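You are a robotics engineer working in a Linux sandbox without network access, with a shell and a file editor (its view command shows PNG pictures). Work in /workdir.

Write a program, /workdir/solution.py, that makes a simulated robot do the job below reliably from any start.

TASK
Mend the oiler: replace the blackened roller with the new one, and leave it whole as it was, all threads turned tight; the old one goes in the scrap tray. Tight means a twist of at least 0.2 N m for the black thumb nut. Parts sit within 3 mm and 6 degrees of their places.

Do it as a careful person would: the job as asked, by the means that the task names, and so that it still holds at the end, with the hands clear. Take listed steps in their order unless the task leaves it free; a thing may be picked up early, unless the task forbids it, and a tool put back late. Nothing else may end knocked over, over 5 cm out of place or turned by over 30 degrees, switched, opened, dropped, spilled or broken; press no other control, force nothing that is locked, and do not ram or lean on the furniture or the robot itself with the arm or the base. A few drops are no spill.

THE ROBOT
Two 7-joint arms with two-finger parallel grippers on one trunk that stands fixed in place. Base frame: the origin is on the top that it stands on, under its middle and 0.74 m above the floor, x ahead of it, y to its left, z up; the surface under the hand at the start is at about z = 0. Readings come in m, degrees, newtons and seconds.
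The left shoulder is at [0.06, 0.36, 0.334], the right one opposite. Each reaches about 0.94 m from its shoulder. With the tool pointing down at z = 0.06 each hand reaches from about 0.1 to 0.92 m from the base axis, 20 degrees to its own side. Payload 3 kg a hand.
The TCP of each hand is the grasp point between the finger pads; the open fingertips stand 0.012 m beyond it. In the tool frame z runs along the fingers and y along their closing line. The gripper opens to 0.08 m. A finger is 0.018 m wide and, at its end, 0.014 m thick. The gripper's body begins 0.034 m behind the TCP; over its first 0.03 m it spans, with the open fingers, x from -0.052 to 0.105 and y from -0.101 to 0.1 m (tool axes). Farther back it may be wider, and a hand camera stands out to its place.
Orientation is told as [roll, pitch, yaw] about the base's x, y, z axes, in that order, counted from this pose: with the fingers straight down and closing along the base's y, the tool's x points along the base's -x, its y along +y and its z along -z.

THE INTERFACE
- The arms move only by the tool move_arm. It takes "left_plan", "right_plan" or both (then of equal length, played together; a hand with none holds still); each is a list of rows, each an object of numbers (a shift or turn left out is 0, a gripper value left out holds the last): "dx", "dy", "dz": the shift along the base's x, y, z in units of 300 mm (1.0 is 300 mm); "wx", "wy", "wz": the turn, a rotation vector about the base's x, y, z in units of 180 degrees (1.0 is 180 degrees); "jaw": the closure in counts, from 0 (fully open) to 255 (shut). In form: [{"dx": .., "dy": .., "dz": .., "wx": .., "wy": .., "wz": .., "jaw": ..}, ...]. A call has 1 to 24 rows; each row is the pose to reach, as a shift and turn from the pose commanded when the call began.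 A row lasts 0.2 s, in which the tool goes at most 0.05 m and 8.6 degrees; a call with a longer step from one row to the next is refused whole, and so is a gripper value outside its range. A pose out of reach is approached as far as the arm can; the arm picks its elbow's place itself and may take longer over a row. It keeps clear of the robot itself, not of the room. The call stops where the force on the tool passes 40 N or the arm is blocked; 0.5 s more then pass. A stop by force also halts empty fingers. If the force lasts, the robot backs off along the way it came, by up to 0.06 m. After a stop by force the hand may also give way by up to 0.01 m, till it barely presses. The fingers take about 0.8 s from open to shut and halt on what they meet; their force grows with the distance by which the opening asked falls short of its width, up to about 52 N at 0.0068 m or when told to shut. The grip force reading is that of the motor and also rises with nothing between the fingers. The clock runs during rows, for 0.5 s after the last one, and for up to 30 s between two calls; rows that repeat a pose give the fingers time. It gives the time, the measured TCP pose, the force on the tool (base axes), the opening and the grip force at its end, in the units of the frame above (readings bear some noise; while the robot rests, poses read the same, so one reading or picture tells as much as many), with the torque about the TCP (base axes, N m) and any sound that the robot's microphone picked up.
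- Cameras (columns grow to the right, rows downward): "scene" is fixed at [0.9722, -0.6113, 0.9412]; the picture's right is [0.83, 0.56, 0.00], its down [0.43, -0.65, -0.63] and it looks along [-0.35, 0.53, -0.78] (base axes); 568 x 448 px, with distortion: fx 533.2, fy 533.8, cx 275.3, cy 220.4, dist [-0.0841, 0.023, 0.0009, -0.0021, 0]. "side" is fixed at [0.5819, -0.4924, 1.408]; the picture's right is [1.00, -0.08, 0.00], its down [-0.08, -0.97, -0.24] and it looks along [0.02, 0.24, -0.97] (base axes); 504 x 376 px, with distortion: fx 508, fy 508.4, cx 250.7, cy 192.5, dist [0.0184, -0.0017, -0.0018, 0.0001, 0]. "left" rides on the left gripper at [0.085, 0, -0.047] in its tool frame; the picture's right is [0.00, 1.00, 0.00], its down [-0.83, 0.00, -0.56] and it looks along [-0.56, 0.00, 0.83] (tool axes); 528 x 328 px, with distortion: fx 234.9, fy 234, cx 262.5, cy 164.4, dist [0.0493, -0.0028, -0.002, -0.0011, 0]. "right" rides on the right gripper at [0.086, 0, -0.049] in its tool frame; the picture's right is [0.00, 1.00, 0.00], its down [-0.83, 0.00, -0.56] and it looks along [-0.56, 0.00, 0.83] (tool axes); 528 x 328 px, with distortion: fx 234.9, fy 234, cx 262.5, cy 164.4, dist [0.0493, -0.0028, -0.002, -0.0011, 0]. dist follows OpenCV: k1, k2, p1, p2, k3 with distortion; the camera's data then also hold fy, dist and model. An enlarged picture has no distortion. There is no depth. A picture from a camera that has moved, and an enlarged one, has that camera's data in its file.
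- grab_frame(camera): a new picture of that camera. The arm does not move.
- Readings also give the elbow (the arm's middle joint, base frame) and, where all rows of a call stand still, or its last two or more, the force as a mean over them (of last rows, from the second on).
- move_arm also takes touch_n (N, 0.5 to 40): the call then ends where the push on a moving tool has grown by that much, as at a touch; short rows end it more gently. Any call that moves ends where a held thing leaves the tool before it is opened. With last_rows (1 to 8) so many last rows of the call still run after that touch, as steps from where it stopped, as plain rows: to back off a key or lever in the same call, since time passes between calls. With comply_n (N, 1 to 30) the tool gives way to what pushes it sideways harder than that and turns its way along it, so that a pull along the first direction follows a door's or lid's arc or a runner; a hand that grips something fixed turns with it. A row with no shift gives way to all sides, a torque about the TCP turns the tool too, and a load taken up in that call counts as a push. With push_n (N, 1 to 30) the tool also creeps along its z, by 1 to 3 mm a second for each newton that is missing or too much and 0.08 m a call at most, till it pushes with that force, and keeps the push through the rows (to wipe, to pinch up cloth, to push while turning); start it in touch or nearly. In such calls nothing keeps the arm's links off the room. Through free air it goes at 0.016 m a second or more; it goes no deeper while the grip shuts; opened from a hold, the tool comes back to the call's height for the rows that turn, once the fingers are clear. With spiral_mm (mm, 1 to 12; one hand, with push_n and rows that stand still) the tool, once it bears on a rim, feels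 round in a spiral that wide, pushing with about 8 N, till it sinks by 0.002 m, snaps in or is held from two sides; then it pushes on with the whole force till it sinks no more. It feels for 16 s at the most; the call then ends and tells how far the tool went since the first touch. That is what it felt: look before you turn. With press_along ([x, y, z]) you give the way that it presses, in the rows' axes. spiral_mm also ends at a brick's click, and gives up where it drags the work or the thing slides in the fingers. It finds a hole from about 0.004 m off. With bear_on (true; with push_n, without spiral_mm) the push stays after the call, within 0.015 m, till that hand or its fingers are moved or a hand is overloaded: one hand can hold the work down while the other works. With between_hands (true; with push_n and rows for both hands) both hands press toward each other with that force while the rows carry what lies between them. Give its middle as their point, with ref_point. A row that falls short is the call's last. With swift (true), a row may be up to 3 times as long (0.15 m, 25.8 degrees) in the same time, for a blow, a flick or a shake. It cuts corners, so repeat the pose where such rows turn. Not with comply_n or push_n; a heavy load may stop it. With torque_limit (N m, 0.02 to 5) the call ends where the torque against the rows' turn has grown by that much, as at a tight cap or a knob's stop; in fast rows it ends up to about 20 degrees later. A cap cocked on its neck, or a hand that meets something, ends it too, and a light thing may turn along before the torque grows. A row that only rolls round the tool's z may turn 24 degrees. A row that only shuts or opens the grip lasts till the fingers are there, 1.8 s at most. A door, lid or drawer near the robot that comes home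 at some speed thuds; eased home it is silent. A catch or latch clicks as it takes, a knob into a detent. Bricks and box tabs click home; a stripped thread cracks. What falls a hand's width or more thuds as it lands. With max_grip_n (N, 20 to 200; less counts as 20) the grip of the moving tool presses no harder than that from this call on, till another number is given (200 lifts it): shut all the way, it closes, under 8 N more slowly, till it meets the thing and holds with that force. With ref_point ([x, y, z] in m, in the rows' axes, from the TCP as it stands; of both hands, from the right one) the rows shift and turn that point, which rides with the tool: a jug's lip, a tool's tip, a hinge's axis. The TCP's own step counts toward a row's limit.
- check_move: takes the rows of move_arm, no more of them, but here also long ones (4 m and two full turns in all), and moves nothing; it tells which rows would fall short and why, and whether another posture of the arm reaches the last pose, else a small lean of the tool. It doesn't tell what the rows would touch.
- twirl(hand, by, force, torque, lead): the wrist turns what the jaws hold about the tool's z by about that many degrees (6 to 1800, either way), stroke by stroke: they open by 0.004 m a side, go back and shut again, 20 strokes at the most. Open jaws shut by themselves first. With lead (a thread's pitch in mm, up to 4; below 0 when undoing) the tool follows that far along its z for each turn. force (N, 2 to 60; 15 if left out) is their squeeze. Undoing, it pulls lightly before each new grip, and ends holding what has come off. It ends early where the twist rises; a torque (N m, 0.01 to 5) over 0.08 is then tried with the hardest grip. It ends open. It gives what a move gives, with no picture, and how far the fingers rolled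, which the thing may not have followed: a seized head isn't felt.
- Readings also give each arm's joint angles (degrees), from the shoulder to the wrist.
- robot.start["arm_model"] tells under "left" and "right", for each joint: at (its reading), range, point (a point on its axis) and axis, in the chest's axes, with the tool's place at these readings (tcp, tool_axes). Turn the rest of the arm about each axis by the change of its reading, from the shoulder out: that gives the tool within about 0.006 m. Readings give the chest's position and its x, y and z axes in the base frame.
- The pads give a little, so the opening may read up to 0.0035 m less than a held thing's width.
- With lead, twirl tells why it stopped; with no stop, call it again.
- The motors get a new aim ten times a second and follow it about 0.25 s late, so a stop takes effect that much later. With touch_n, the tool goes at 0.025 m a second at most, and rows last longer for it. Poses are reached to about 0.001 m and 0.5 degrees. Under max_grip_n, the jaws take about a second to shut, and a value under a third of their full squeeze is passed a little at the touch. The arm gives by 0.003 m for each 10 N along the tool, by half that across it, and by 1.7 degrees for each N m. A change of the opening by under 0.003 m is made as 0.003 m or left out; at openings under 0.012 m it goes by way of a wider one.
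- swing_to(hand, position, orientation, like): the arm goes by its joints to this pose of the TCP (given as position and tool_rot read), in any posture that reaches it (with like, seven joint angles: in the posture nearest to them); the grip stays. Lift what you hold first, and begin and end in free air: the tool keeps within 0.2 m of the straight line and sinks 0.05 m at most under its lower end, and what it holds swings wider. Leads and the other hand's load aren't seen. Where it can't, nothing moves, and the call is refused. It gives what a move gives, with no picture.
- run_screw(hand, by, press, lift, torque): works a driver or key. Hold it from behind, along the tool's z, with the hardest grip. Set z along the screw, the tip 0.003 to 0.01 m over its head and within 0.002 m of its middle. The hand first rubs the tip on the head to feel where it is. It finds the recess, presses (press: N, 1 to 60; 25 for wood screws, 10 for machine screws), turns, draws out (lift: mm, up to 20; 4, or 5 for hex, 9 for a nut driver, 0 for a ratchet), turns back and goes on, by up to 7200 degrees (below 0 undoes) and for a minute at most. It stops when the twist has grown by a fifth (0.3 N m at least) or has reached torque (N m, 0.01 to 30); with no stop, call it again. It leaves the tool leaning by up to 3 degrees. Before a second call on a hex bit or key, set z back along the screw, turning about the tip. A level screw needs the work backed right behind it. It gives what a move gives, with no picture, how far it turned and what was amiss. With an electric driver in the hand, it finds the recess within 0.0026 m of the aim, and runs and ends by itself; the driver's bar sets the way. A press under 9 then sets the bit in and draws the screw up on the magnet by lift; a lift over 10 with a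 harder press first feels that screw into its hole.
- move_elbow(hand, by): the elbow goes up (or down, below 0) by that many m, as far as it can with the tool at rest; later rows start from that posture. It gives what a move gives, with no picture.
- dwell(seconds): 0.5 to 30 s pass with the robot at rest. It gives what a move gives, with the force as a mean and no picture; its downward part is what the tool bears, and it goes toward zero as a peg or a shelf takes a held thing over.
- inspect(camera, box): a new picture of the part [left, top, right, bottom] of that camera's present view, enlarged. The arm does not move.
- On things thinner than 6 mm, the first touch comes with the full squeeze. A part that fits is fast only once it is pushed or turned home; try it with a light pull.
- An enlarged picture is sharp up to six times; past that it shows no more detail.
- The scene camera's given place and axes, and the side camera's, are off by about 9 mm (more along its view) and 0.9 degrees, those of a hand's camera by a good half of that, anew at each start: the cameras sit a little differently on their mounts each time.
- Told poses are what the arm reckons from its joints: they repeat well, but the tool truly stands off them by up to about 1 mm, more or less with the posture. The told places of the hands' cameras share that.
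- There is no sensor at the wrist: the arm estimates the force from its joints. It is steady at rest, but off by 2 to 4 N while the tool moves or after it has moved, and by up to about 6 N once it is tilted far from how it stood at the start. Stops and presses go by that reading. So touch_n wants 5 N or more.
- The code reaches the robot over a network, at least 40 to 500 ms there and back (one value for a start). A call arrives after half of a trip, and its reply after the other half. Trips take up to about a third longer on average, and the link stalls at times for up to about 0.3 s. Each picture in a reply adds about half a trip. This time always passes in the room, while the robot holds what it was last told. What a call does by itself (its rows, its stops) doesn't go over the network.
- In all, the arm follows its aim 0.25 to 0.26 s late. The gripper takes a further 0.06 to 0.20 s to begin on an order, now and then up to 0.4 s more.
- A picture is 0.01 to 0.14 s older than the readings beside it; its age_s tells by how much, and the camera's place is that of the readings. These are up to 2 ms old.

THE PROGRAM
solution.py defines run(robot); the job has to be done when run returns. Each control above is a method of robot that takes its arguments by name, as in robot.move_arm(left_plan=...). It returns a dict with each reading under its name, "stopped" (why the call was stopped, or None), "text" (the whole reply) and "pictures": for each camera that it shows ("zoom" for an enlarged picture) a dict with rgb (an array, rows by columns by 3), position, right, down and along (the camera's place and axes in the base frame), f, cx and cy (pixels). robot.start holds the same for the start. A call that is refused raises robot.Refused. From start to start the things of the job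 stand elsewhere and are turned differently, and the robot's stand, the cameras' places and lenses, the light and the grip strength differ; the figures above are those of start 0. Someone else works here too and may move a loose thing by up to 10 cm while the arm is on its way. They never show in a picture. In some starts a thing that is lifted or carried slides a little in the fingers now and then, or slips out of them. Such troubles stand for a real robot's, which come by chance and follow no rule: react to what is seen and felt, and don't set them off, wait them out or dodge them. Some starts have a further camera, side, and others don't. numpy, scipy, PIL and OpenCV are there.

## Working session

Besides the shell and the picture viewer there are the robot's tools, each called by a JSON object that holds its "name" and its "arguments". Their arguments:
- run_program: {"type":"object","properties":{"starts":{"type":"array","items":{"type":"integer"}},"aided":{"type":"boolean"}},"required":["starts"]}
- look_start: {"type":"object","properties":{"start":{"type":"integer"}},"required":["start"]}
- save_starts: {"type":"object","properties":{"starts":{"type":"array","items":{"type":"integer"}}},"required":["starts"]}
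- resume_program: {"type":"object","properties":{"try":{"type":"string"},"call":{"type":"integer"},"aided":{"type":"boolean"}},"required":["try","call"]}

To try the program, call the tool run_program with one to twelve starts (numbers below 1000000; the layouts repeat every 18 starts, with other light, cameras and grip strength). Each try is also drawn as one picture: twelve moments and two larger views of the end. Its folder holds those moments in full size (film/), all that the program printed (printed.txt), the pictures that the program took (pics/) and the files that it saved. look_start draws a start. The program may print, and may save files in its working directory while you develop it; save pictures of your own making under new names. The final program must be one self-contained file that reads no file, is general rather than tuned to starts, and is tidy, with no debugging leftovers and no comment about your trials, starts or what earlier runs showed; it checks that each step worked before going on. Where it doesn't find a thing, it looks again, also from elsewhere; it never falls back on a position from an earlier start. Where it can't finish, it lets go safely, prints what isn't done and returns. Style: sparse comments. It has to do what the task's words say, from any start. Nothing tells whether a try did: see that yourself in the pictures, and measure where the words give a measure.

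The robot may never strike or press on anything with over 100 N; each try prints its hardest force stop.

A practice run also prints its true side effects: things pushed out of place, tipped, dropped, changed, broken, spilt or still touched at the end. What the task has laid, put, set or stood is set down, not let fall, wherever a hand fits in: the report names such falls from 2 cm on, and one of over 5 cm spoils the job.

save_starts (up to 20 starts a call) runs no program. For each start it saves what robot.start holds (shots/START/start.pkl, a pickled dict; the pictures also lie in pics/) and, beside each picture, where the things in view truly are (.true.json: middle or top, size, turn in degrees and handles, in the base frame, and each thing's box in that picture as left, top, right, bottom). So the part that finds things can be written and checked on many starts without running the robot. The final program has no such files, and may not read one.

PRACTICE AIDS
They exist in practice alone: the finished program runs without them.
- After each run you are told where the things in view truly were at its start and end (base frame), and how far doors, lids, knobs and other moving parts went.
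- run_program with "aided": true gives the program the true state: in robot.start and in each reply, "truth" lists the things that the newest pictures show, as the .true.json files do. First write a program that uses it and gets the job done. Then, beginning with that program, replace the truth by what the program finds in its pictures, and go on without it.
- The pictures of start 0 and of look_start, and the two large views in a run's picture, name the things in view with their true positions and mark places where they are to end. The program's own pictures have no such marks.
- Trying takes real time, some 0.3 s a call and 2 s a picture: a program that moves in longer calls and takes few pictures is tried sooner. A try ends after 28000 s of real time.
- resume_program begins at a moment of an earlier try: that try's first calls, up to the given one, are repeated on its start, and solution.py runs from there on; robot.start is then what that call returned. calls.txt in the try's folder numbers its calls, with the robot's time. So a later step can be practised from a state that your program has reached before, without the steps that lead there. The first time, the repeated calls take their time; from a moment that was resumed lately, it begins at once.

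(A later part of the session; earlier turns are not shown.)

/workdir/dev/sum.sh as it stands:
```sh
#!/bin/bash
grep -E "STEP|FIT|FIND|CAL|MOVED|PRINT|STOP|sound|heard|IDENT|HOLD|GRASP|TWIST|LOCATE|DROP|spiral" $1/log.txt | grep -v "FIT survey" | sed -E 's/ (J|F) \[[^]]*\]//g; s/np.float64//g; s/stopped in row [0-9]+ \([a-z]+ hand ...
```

```bash
cd /workdir; dev/sum.sh runs/020_start69 190 | sed -n '/STEP 1 /,/STEP 2/p'; dev/sum.sh runs/020_start69 190 | sed -n '/STEP 7/,$p' | head -70
```

```text
STEP 1 second thumb nut take_off call 49
   HOLD second thumb nut [1.5, -0.2, -0.7, -0.0, 0.0, 0.0] err [1.6, 0.3, -0.1] 14.2 true [0.571, -0.309, 0.157] 0
77 191.7 take_off>park>set_down>lower [0.5705, -0.3086, 0.015] [-0.1, 0.1, 20.8] Tz 0.18 op 0.0234 49.1 STOP  touch
STEP 2 bridge take_off call 79
STEP 7 yellow roller put_in call 174
   GRASP yellow roller [-8.0, 0.0, 18.0, 0.0, 0.0, 0.0] hand [421.0, -278.7, 18.0, 0.0, 0.0, 45.0]
   FIT confirm yellow roller 0.87 delta [0.6, 0.0, 0.0, 0.0, 0.0, -0.0] err [1.0, -0.4, -0.0] -0.0 true [0.426, -0.273, 0.015] 0
   GRASP yellow roller [-8.0, 0.0, 18.0, 0.0, 0.0, 0.0] hand [421.4, -278.2, 18.0, 0.0, 0.0, 45.0]
   FIT confirm yellow roller 0.83 delta [-0.5, -0.2, 0.0, 0.0, 0.0, -0.1] err [0.6, -0.6, -0.0] -0.1 true [0.426, -0.273, 0.015] 0
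   HOLD yellow roller [0.2, -0.1, -0.5, -0.0, 0.8, 0.1] err [0.7, 0.0, 0.8] -0.3 true [0.6, -0.144, 0.115] 0
190 384.2 put_in>insert>lower [0.5918, -0.1445, 0.0634] [-0.2, -0.6, 0.1] Tz 0.09 op 0.0289 49.0 STOP  touch
   FIT seat_offset yellow roller 0.85 delta [-1.4, 0.2, 1.3, 0.0, 1.9, 0.3] err [0.8, 1.1, 1.3] 0.3 true [0.599, -0.145, 0.06] 0
STEP 8 wick bar put_in call 193
   GRASP wick bar [8.0, -0.0, 14.0, 0.0, 0.0, 180.0] hand [766.9, -279.6, 14.0, 0.0, 0.0, -44.9]
   FIT confirm wick bar 0.83 delta [0.8, -0.4, 0.0, 0.0, 0.0, -0.1] err [-0.5, -1.4, -0.5] 0.0 true [0.771, -0.285, 0.008] 0
   GRASP wick bar [8.0, -0.0, 14.0, 0.0, 0.0, 180.0] hand [766.7, -278.7, 14.0, 0.0, 0.0, -45.0]
   FIT confirm wick bar 0.79 delta [-0.2, 0.5, 0.0, 0.0, 0.0, -0.3] err [-0.7, -0.9, -0.5] -0.3 true [0.771, -0.285, 0.008] 0
204 402.4 put_in>insert>travel>go [0.7492, -0.2593, 0.1653] [0.1, 0.1, -17.7] Tz 0.07 op 0.0 37.6 STOP  the held thing left the tool
PRINT Trying again: the part slipped out of the fingers
LOCATE wick bar call 205
   IDENT wick bar 0.79 [768.3, -264.9, -0.3, -0.2, -0.3, 163.3] tilt 0 err [-0.9, -1.4, -0.8] 0.3 true [0.767, -0.266, 0.008] 0
   GRASP wick bar [-8.0, 0.0, 14.0, 0.0, 0.0, 0.0] hand [775.9, -267.2, 14.0, 0.0, 0.0, 163.3]
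   FIT confirm wick bar 0.84 delta [-0.1, 0.0, 0.0, 0.0, 0.0, 0.0] err [-1.0, -1.4, -0.5] 0.3 true [0.767, -0.266, 0.008] 0
   GRASP wick bar [-8.0, 0.0, 14.0, 0.0, 0.0, 0.0] hand [776.0, -267.2, 14.0, 0.0, 0.0, 163.3]
   FIT confirm wick bar 0.8 delta [1.0, 0.3, 0.0, 0.0, 0.0, -0.1] err [0.0, -1.1, -0.5] 0.2 true [0.767, -0.266, 0.008] 0
   HOLD wick bar [0.2, 0.3, -0.8, 0.0, 1.4, 0.5] err [1.5, 0.5, -0.6] 0.2 true [0.599, -0.144, 0.107] 0
   FIT seat_offset wick bar 0.85 delta [-1.9, -0.2, 2.8, 0.0, 1.7, -0.1] err [-1.1, 0.7, 3.2] -0.1 true [0.6, -0.145, 0.082] 0
STEP 9 bridge put_in call 234
   GRASP bridge [0.0, 0.0, 32.0, 0.0, 0.0, 90.0] hand [616.6, 6.3, 32.0, 0.0, 0.0, -179.4]
   FIT confirm bridge 0.78 delta [0.3, -0.2, 0.0, 0.0, 0.0, -0.4] err [0.6, -0.9, -0.0] 0.2 true [0.616, 0.006, 0.023] 0
   GRASP bridge [0.0, 0.0, 32.0, 0.0, 0.0, 90.0] hand [616.9, 6.6, 32.0, 0.0, 0.0, -179.8]
   FIT confirm bridge 0.7 delta [-0.4, -0.1, 0.0, 0.0, 0.0, 0.0] err [0.2, -0.9, -0.0] 0.2 true [0.616, 0.006, 0.023] 0
   HOLD bridge [0.7, -0.4, 0.7, -0.1, 0.3, -0.3] err [0.8, 0.7, 0.6] 0.3 true [0.6, -0.144, 0.15] 0
   FIT seat_offset bridge 0.64 delta [0.8, 0.1, 0.7, -0.0, -0.1, 0.0] err [1.5, 1.0, 0.7] 0.0 true [0.6, -0.145, 0.115] 0
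STEP 10 second thumb nut fasten call 254
   GRASP second thumb nut [0.0, 0.0, 14.5, 0.0, 0.0, 60.0] hand [571.9, -308.3, 14.5, 0.0, 0.0, 80.8]
   FIT confirm second thumb nut 0.78 delta [-1.0, 0.5, 0.0, 0.0, 0.0, 0.0] err [1.0, 0.5, 0.0] 14.8 true [0.57, -0.309, 0.007] 0
   GRASP second thumb nut [0.0, 0.0, 14.5, 0.0, 0.0, 60.0] hand [570.8, -308.2, 14.5, 0.0, 0.0, 80.8]
   FIT confirm second thumb nut 0.1 delta [-2.5, -1.0, 0.0, 0.0, 0.0, 0.0] err [64.3, -41.6, 0.0] 58.8 true [0.494, -0.294, 0.007] 0
PRINT Trying again: the second thumb nut has been moved
LOCATE second thumb nut call 262
   IDENT second thumb nut 0.76 [568.8, -212.8, -0.6, -1.9, 5.0, 119.7] tilt 5 err [-0.1, -1.4, -0.7] -56.3 true [0.567, -0.213, 0.007] 0
   GRASP second thumb nut [0.0, 0.0, 14.5, 0.0, 0.0, 150.0] hand [568.8, -212.8, 14.5, 0.0, 0.0, 89.7]
   FIT confirm second thumb nut 0.78 delta [-0.5, -0.5, 0.0, 0.0, 0.0, 0.0] err [0.2, 1.1, 0.0] -56.3 true [0.567, -0.213, 0.007] 0
   GRASP second thumb nut [0.0, 0.0, 14.5, 0.0, 0.0, 150.0] hand [568.1, -212.6, 14.5, 0.0, 0.0, 89.7]
   FIT confirm second thumb nut 0.78 delta [0.1, 0.2, 0.0, 0.0, 0.0, 0.0] err [0.3, 1.3, 0.0] -56.3 true [0.567, -0.213, 0.007] 0
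281 533.1 fasten>put_in>pick>take>lower [0.5688, -0.2122, 0.0554] [0.2, -0.4, 89.6] Tz 0.11 op 0.0376 0.1 STOP  touch
282 534.1 fasten>put_in>pick>take>lower [0.5689, -0.2121, 0.0554] [0.2, -0.4, 89.6] Tz 0.22 op 0.0376 0.0 STOP  touch
PRINT Trying again: the hand met something on its way to the second thumb nut
LOCATE second thumb nut call 285
   IDENT second thumb nut 0.79 [567.5, -212.2, -0.5, -2.1, -2.7, -175.1] tilt 3 err [-0.9, -0.5, -0.5] 8.9 true [0.567, -0.213, 0.007] 0
   GRASP second thumb nut [0.0, 0.0, 14.5, 0.0, 0.0, -90.0] hand [567.5, -212.2, 14.5, 0.0, 0.0, -85.1]
   FIT confirm second thumb nut 0.53 delta [0.7, -0.7, 0.0, 0.0, 0.0, 0.0] err [1.3, 0.1, 0.0] 8.9 true [0.567, -0.213, 0.007] 0
LOCATE second thumb nut call 296
   IDENT second thumb nut 0.8 [567.9, -211.6, -0.2, 1.5, 5.0, -64.1] tilt 5 err [-0.3, 1.2, -0.3] -60.1 true [0.567, -0.213, 0.007] 0
   GRASP second thumb nut [0.0, 0.0, 14.5, 0.0, 0.0, 150.0] hand [567.9, -211.6, 14.5, 0.0, 0.0, 85.9]
   FIT confirm second thumb nut 0.79 delta [1.4, -0.2, 0.0, 0.0, 0.0, 0.0] err [0.5, 1.2, 0.0] -60.1 true [0.567, -0.213, 0.007] 0
312 595.4 fasten>put_in>pick>take>lower [0.5691, -0.2124, 0.0554] [-0.1, 0.0, 85.8] Tz 0.03 op 0.0376 0.0 STOP  touch
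313 596.4 fasten>put_in>pick>take>lower [0.5693, -0.2128, 0.0555] [-0.1, 0.0, 85.8] Tz 0.07 op 0.0376 0.0 STOP  touch
PRINT Trying again: the hand met something on its way to the second thumb nut
LOCATE second thumb nut call 316
   IDENT second thumb nut 0.82 [567.8, -211.6, -0.3, -1.1, -5.8, 117.5] tilt 6 err [0.1, -1.2, -0.4] -58.5 true [0.567, -0.213, 0.007] 0
   GRASP second thumb nut [0.0, 0.0, 14.5, 0.0, 0.0, 150.0] hand [567.8, -211.6, 14.5, 0.0, 0.0, 87.5]
   FIT confirm second thumb nut 0.8 delta [0.9, -0.1, 0.0, 0.0, 0.0, -0.0] err [0.0, 1.2, 0.0] -58.5 true [0.567, -0.213, 0.007] 0
   GRASP second thumb nut [0.0, 0.0, 14.5, 0.0, 0.0, 150.0] hand [568.1, -212.5, 14.5, 0.0, 0.0, 87.5]
   FIT confirm second thumb nut 0.78 delta [0.4, -0.1, 0.0, 0.0, 0.0, -0.0] err [0.5, 1.1, 0.0] -58.5 true [0.567, -0.213, 0.007] 0
334 637.6 fasten>put_in>pick>take>lower [0.5683, -0.2128, 0.0552] [-0.5, -0.4, 87.5] Tz 0.02 op 0.0376 0.1 STOP  touch
335 638.6 fasten>put_in>pick>take>lower [0.5678, -0.2129, 0.0553] [-0.5, -0.3, 87.5] Tz -0.03 op 0.0376 0.0 STOP  touch
PRINT Trying again: the hand met something on its way to the second thumb nut
LOCATE second thumb nut call 338
   IDENT second thumb nut 0.8 [567.7, -211.7, -0.5, -0.3, 5.3, -64.5] tilt 5 err [-0.2, 1.2, -0.5] -60.5 true [0.567, -0.213, 0.007] 0
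   GRASP second thumb nut [0.0, 0.0, 14.5, 0.0, 0.0, 150.0] hand [567.7, -211.7, 14.5, 0.0, 0.0, 85.5]
   FIT confirm second thumb nut 0.8 delta [0.9, -0.1, 0.0, 0.0, 0.0, -0.0] err [0.0, 1.1, 0.0] -60.5 true [0.567, -0.213, 0.007] 0
   GRASP second thumb nut [0.0, 0.0, 14.5, 0.0, 0.0, 150.0] hand [568.0, -212.5, 14.5, 0.0, 0.0, 85.5]
```

```bash
cd /workdir; grep -n "passed its limit" runs/020_start69/log.txt | cut -c1-260; dev/sum.sh runs/020_start69 170 | sed -n '/call 358/,$p' | grep -v IDENT| head -24; echo; dev/sum.sh runs/020_start72 180 | sed -n '/STEP 8/,/STEP 9/p'
```

```text
192:151 324.0 put_in>park>set_down>lower [0.4666, -0.3687, 0.0181] [0.3, -0.1, 7.6] F [2.2, 1.0, -1.8] Tz 0.03 op 0.0289 48.8 J [-7, 22, 3, 152, -8, 6, -3] STOP stopped in row 14 (right hand): the force on the tool passed its limit at 40 N (the readings are fr

STEP 8 wick bar put_in call 245
   GRASP wick bar [-8.0, 0.0, 14.0, 0.0, 0.0, 0.0] hand [420.7, -279.2, 14.0, 0.0, 0.0, 44.9]
   FIT confirm wick bar 0.74 delta [0.0, 0.4, 0.0, 0.0, 0.0, -0.1] err [-0.9, 0.4, -0.5] -0.2 true [0.427, -0.273, 0.008] 0
   GRASP wick bar [-8.0, 0.0, 14.0, 0.0, 0.0, 0.0] hand [420.4, -278.9, 14.0, 0.0, 0.0, 44.8]
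   FIT confirm wick bar 0.71 delta [-0.7, -0.1, 0.0, 0.0, 0.0, 0.0] err [-1.5, 0.3, -0.5] -0.2 true [0.427, -0.273, 0.008] 0
256 504.5 put_in>pick>take>lift>rise>go [0.4195, -0.2799, 0.1066] [-0.3, 0.3, 44.8] Tz -0.04 op 0.0 40.1 STOP  the held thing left the tool
PRINT Trying again: the part slipped out of the fingers
LOCATE wick bar call 258
   IDENT wick bar 0.61 [421.3, -266.0, 12.5, 93.2, -0.4, 14.4] tilt 93 err [-0.8, 0.0, 0.0] -0.6 true [0.424, -0.273, 0.012] 90
   GRASP wick bar [0.0, 3.5, 8.8, 90.0, 0.0, 180.0] hand [423.6, -274.7, 15.4, -3.2, 0.4, -165.6]
   HOLD wick bar [2.4, 1.8, -7.6, -0.0, 1.5, -0.6] err [-1.9, -8.3, 0.6] -0.9 true [0.57, -0.355, 0.162] 90
LOCATE wick bar call 281
   IDENT wick bar 0.61 [569.0, -362.5, 13.0, -92.4, 0.4, 14.0] tilt 92 err [-0.6, -0.7, 0.9] 0.0 true [0.568, -0.356, 0.012] 90
   GRASP wick bar [-23.9, 6.7, 8.7, 90.0, 0.0, -135.0] hand [590.1, -348.0, 19.2, -3.4, 45.4, 11.6]
   HOLD wick bar [-0.3, 2.1, 2.4, 0.0, -1.4, -0.1] err [-1.2, 1.5, 0.9] 62.3 true [0.368, -0.306, 0.193] 90
305 631.0 put_in>park>set_down>lower [0.3749, -0.3105, 0.0901] [0.4, -43.9, 146.1] Tz -0.38 op 0.0151 51.9 STOP  touch
LOCATE wick bar call 307
   IDENT wick bar 0.61 [373.0, -301.4, 66.8, 53.9, 89.7, -69.4] tilt 90 err [-0.8, -0.6, 1.2] 54.6 true [0.37, -0.307, 0.066] 90
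   GRASP wick bar [-36.0, -0.0, 9.0, 180.0, 45.0, -0.0] hand [368.0, -308.8, 102.8, -0.4, 45.2, 56.4]
   HOLD wick bar [0.1, 0.4, 1.1, -0.0, -0.0, 0.0] err [-0.9, -0.9, -0.5] 67.5 true [0.704, -0.338, 0.191] 90
LOCATE wick bar call 332
   IDENT wick bar 0.63 [702.9, -329.1, 66.7, -4.6, 89.9, -85.7] tilt 90 err [-0.7, -0.9, -0.6] -6.7 true [0.705, -0.337, 0.066] 90
   GRASP wick bar [-36.0, 0.0, 9.0, -180.0, -60.0, -180.0] hand [704.3, -337.9, 102.7, -0.0, -30.1, -81.1]
   HOLD wick bar [3.6, -0.4, -2.0, -0.0, 3.8, -0.5] err [-0.6, -0.4, 0.8] -16.0 true [0.688, -0.34, 0.191] 90
353 735.5 put_in>park>set_down>lower [0.6897, -0.3403, 0.1029] [-0.3, -34.2, 9.0] Tz -0.06 op 0.0239 51.9 STOP  touch
LOCATE wick bar call 355
   IDENT wick bar 0.6 [688.0, -340.5, 66.5, -3.8, 89.8, 4.2] tilt 90 err [-0.6, 0.6, -0.4] -4.8 true [0.696, -0.34, 0.066] 90
   GRASP wick bar [-36.0, -0.0, 9.0, 0.0, 50.0, 180.0] hand [696.8, -339.3, 102.6, 0.0, -39.8, -172.0]
371 775.4 put_in>pick>take>lower [0.6765, -0.3403, 0.1079] [0.5, -34.1, -173.1] Tz -0.15 op 0.0359 0.0 STOP  touch
372 776.8 put_in>pick>take>lower [0.6761, -0.3407, 0.1082] [0.2, -33.7, -172.9] Tz -0.13 op 0.0359 0.1 STOP  touch
PRINT Trying again: the hand met something on its way to the wick bar
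LOCATE wick bar call 375
   IDENT wick bar 0.61 [687.9, -340.6, 66.5, -23.2, 89.8, -15.8] tilt 90 err [-0.5, 0.5, -0.6] -24.8 true [0.696, -0.34, 0.066] 90
   GRASP wick bar [-36.0, 0.0, 9.0, 0.0, -50.0, 0.0] hand [696.7, -339.4, 102.5, -0.1, 39.8, 7.3]
391 815.3 put_in>pick>take>lower [0.6802, -0.3412, 0.1056] [0.0, 34.3, -4.3] Tz -0.18 op 0.0359 0.1 STOP  touch
   HOLD wick bar [-1.8, 1.9, -2.4, 0.0, -2.2, 0.9] err [-0.1, 1.5, -1.2] -76.4 true [0.715, -0.33, 0.192] 90
LOCATE wick bar call 400
   IDENT wick bar 0.61 [706.6, -337.2, 67.2, 28.5, 89.9, 81.2] tilt 90 err [-1.2, 1.1, 0.1] 29.2 true [0.712, -0.332, 0.066] 90
   GRASP wick bar [-36.0, 0.0, 9.0, -0.0, -45.0, 0.0] hand [712.1, -330.1, 103.2, 0.1, 44.9, 52.8]
   HOLD wick bar [-2.9, 0.6, 3.1, 0.0, 0.0, 0.3] err [-5.6, 0.3, -0.3] -0.3 true [0.375, -0.288, 0.218] 15
LOCATE wick bar call 423
   IDENT wick bar 0.69 [373.9, -291.6, 2.4, 12.2, -0.4, 143.4] tilt 12 err [0.7, 1.3, 1.4] 0.4 true [0.376, -0.29, 0.008] 0
   GRASP wick bar [-11.9, 2.0, 18.4, 0.0, 0.0, 180.0] hand [384.7, -297.3, 20.7, -12.2, 0.4, -36.6]
   HOLD wick bar [-0.3, 0.7, -0.8, -0.0, -0.2, 0.1] err [-0.4, 0.1, 0.7] 0.2 true [0.6, -0.146, 0.106] 5
445 941.9 put_in>insert>lower [0.5871, -0.1446, 0.0969] [0.3, -0.1, 180.0] Tz 0.07 op 0.0229 51.6 STOP  touch
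   FIT seat_offset wick bar 0.79 delta [3.5, 0.1, 6.5, 0.0, -3.8, -0.1] err [3.5, -0.2, 6.8] -0.2 true [0.599, -0.145, 0.082] 0
STEP 9 bridge put_in call 448
```

```bash
cd /workdir; for s in 65 68 71 72 74; do echo "== $s"; dev/sum.sh runs/020_start$s 165 | grep -E -A40 "held thing left" | grep -E "held thing|IDENT|STEP|PRINT Trying again: the [^p]" | grep -B9 -A0 -E "IDENT" | grep -v "^--" | grep -v STEP | head -9; done; grep -E "^(36[5-9]|37[0-2]|38[6-9]|39[0-2]) " runs/020_start72/log.txt | cut -c1-220
```

```text
== 65
50 123.2 take_off>park>set_down>go [0.4959, -0.266, 0.0584] [0.1, -0.2, 120.5] Tz 0.02 op 0.0 36.4 STOP  the held thing left the tool
   IDENT first thumb nut 0.77 [494.3, -265.3, -0.3, 3.6, -1.8, 60.7] tilt 4 err [0.0, 0.5, -0.4] 37.7 true [0.495, -0.266, 0.007] 0
== 68
93 234.9 take_off>pick>take>lift>rise>go [0.4943, 0.1512, 0.1651] [0.1, 0.0, 0.2] Tz 0.01 op 0.0 31.3 STOP  the held thing left the tool
   IDENT bridge 0.77 [495.0, 150.5, 92.2, -0.3, -0.1, 90.2] tilt 0 err [0.5, 1.1, 0.2] 0.2 true [0.496, 0.15, 0.115] 0
192 429.0 put_in>insert>travel>go [0.5778, 0.2604, 0.1654] [0.1, -0.2, -73.6] Tz -0.09 op 0.0 27.0 STOP  the held thing left the tool
   IDENT yellow roller 0.81 [596.0, 286.2, 0.3, 0.6, 0.3, 111.9] tilt 1 err [0.7, 0.7, 0.3] -0.1 true [0.597, 0.286, 0.015] 31
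273 557.0 fasten>put_in>insert>travel>go [0.6291, 0.1601, 0.1664] [0.3, 0.2, -144.5] Tz -0.06 op 0.0 35.7 STOP  the held thing left the tool
   IDENT second thumb nut 0.8 [749.6, 173.0, 14.4, 179.3, 1.2, 1.7] tilt 179 err [-0.5, -0.9, -0.4] -38.3 true [0.75, 0.172, 0.007] 180
   IDENT second thumb nut 0.8 [649.1, 261.4, 12.5, 48.9, 88.1, -147.5] tilt 89 err [0.4, -0.3, 0.7] -40.5 true [0.643, 0.263, 0.013] 90
   IDENT second thumb nut 0.84 [645.7, 240.3, -0.3, 2.8, 3.6, 59.7] tilt 5 err [0.1, 0.9, -0.4] 4.7 true [0.647, 0.24, 0.007] 0
== 71
77 212.3 take_off>park>travel>go [0.5051, -0.2468, 0.1647] [0.0, -0.2, 114.2] Tz -0.02 op 0.0 35.1 STOP  the held thing left the tool
   IDENT second thumb nut 0.79 [615.3, -226.9, -0.3, 1.0, -0.9, 55.4] tilt 1 err [0.7, -1.2, -0.3] -39.6 true [0.614, -0.227, 0.007] 0
213 476.9 put_in>pick>take>lift>rise>go [0.4557, -0.0091, 0.0873] [0.3, 0.1, 134.7] Tz -0.07 op 0.0 39.7 STOP  the held thing left the tool
   IDENT wick bar 0.74 [452.9, -8.8, -0.4, -0.3, -0.1, 112.6] tilt 0 err [-0.2, -0.8, -0.9] -0.4 true [0.452, -0.009, 0.008] 0
== 72
72 183.6 take_off>pick>unscrew>lift>rise>go [0.6562, -0.1275, 0.1656] [-0.1, 0.1, -158.7] Tz 0.09 op 0.0 36.1 STOP  the held thing left the tool
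   IDENT second thumb nut 0.79 [656.3, -127.3, 106.2, -0.9, 0.7, 65.9] tilt 1 err [-0.5, 0.7, 0.2] 65.9 true [0.657, -0.127, 0.113] 0
140 311.3 throw_out>pick>take>lift>rise>go [0.5863, -0.1448, 0.1442] [-0.2, -0.1, -0.1] Tz -0.14 op 0.0008 0.1 STOP  the held thing left the tool
   IDENT blackened roller 0.81 [598.3, -145.7, 15.0, -1.7, 0.7, -0.0] tilt 2 err [-0.5, -0.2, -0.1] -0.0 true [0.599, -0.145, 0.03] 26
256 504.5 put_in>pick>take>lift>rise>go [0.4195, -0.2799, 0.1066] [-0.3, 0.3, 44.8] Tz -0.04 op 0.0 40.1 STOP  the held thing left the tool
   IDENT wick bar 0.61 [421.3, -266.0, 12.5, 93.2, -0.4, 14.4] tilt 93 err [-0.8, 0.0, 0.0] -0.6 true [0.424, -0.273, 0.012] 90
   IDENT wick bar 0.61 [569.0, -362.5, 13.0, -92.4, 0.4, 14.0] tilt 92 err [-0.6, -0.7, 0.9] 0.0 true [0.568, -0.356, 0.012] 90
   IDENT wick bar 0.61 [373.0, -301.4, 66.8, 53.9, 89.7, -69.4] tilt 90 err [-0.8, -0.6, 1.2] 54.6 true [0.37, -0.307, 0.066] 90
   IDENT wick bar 0.63 [702.9, -329.1, 66.7, -4.6, 89.9, -85.7] tilt 90 err [-0.7, -0.9, -0.6] -6.7 true [0.705, -0.337, 0.066] 90
== 74
120 268.9 take_off>pick>take>lift>rise>go [0.5083, -0.1459, 0.162] [0.1, 0.3, 179.7] Tz -0.18 op 0.0 33.9 STOP  the held thing left the tool
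   IDENT yellow roller 0.73 [500.2, -154.9, 49.3, -42.4, 0.6, 0.5] tilt 42 err [1.2, -0.1, 0.5] 0.5 true [0.499, -0.145, 0.06] 15
139 303.1 take_off>park>set_down>go [0.7853, -0.1747, 0.0636] [0.4, -0.4, -0.3] Tz -0.05 op 0.0 34.3 STOP  the held thing left the tool
   IDENT yellow roller 0.78 [792.0, -172.2, 0.1, 13.5, 0.9, -0.4] tilt 13 err [0.2, -1.7, 0.1] -0.4 true [0.792, -0.174, 0.015] 15
365 765.3 put_in>pick>take>approach>travel>go [0.736, -0.3328, 0.1849] [0.2, -32.9, -172.9] F [-2.3, -1.2, 1.2] Tz -0.12 op 0.033 0.1 J [-1, 73, 17, 21, -18, 120, -182]  right hand out of reach, approached as far as the 
366 766.6 put_in>pick>take>grip [0.7358, -0.3327, 0.1846] [0.2, -33.0, -172.9] F [-2.0, -1.2, 1.6] Tz -0.13 op 0.0359 0.0 J [-1, 73, 17, 21, -18, 120, -182] 
367 767.4 put_in>pick>take>go [0.735, -0.3325, 0.1822] [0.1, -33.5, -172.8] F [-2.0, -0.8, 2.0] Tz -0.04 op 0.0359 0.0 J [-2, 71, 18, 26, -17, 118, -181]  right hand out of reach, approached as far as the arm can: row 1 
368 768.3 put_in>pick>take>settle>go [0.7341, -0.333, 0.1806] [0.1, -33.7, -172.9] F [-2.1, -0.9, 1.4] Tz -0.03 op 0.0359 0.0 J [-1, 72, 17, 24, -18, 119, -182]  right hand out of reach, approached as far as the arm can:
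369 769.4 put_in>pick>take>settle>go [0.7336, -0.3323, 0.179] [0.1, -33.7, -172.8] F [-2.2, -1.0, 0.8] Tz -0.09 op 0.0359 0.0 J [-1, 74, 18, 21, -18, 120, -182]  right hand out of reach, approached as far as the arm can:
370 770.6 put_in>pick>take>settle>go [0.7327, -0.3322, 0.1758] [0.4, -34.2, -173.0] F [-1.9, 0.1, 0.5] Tz -0.05 op 0.0359 0.0 J [-1, 73, 18, 23, -18, 119, -181]  right hand out of reach, approached as far as the arm can:
371 775.4 put_in>pick>take>lower [0.6765, -0.3403, 0.1079] [0.5, -34.1, -173.1] F [-1.1, -1.3, 2.8] Tz -0.15 op 0.0359 0.0 J [-15, 53, 26, 74, -20, 92, -174] STOP stopped in row 17 (right hand): the force on the tool cha
372 776.8 put_in>pick>take>lower [0.6761, -0.3407, 0.1082] [0.2, -33.7, -172.9] F [-1.4, -0.6, 3.6] Tz -0.13 op 0.0359 0.1 J [-15, 53, 26, 74, -20, 92, -174] STOP stopped in row 4 (right hand): the force on the tool chan
386 807.0 put_in>pick>take>grip [0.7371, -0.3346, 0.1722] [0.2, 33.6, -7.0] F [-0.5, -1.1, 2.0] Tz 0.0 op 0.0359 0.0 J [-1, 71, 5, 27, 0, 116, 9] 
387 807.8 put_in>pick>take>go [0.7356, -0.3344, 0.1713] [-0.3, 33.8, -6.8] F [-0.8, -1.2, 2.4] Tz -0.07 op 0.0359 0.1 J [-1, 71, 5, 27, 0, 116, 9]  right hand out of reach, approached as far as the arm can: row 1 (row 1:
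388 808.6 put_in>pick>take>settle>go [0.7341, -0.3339, 0.1699] [0.0, 34.1, -5.7] F [-0.8, -0.7, 1.5] Tz -0.06 op 0.0359 0.1 J [-1, 69, 5, 30, 0, 115, 8]  right hand out of reach, approached as far as the arm can: row 1 (
389 809.6 put_in>pick>take>settle>go [0.7332, -0.334, 0.1684] [-0.1, 34.3, -5.3] F [-0.5, -1.0, 1.6] Tz -0.09 op 0.0359 0.0 J [-1, 68, 5, 32, 0, 114, 8]  right hand out of reach, approached as far as the arm can: row 1 (
390 810.4 put_in>pick>take>settle>go [0.7324, -0.3338, 0.1673] [0.0, 34.6, -4.2] F [-1.0, -1.0, 2.0] Tz -0.16 op 0.0359 0.0 J [0, 71, 5, 27, -1, 116, 7]  right hand out of reach, approached as far as the arm can: row 1 (
391 815.3 put_in>pick>take>lower [0.6802, -0.3412, 0.1056] [0.0, 34.3, -4.3] F [-1.0, -1.0, 4.2] Tz -0.18 op 0.0359 0.1 J [-2, 51, 5, 72, 0, 91, 6] STOP stopped in row 17 (right hand): the force on the tool changed by as
392 816.3 put_in>pick>take>grip [0.6803, -0.3411, 0.1058] [0.0, 34.3, -4.3] F [-1.2, -0.9, 3.7] Tz -0.17 op 0.0218 52.1 J [-2, 51, 5, 72, 0, 91, 6] 
```

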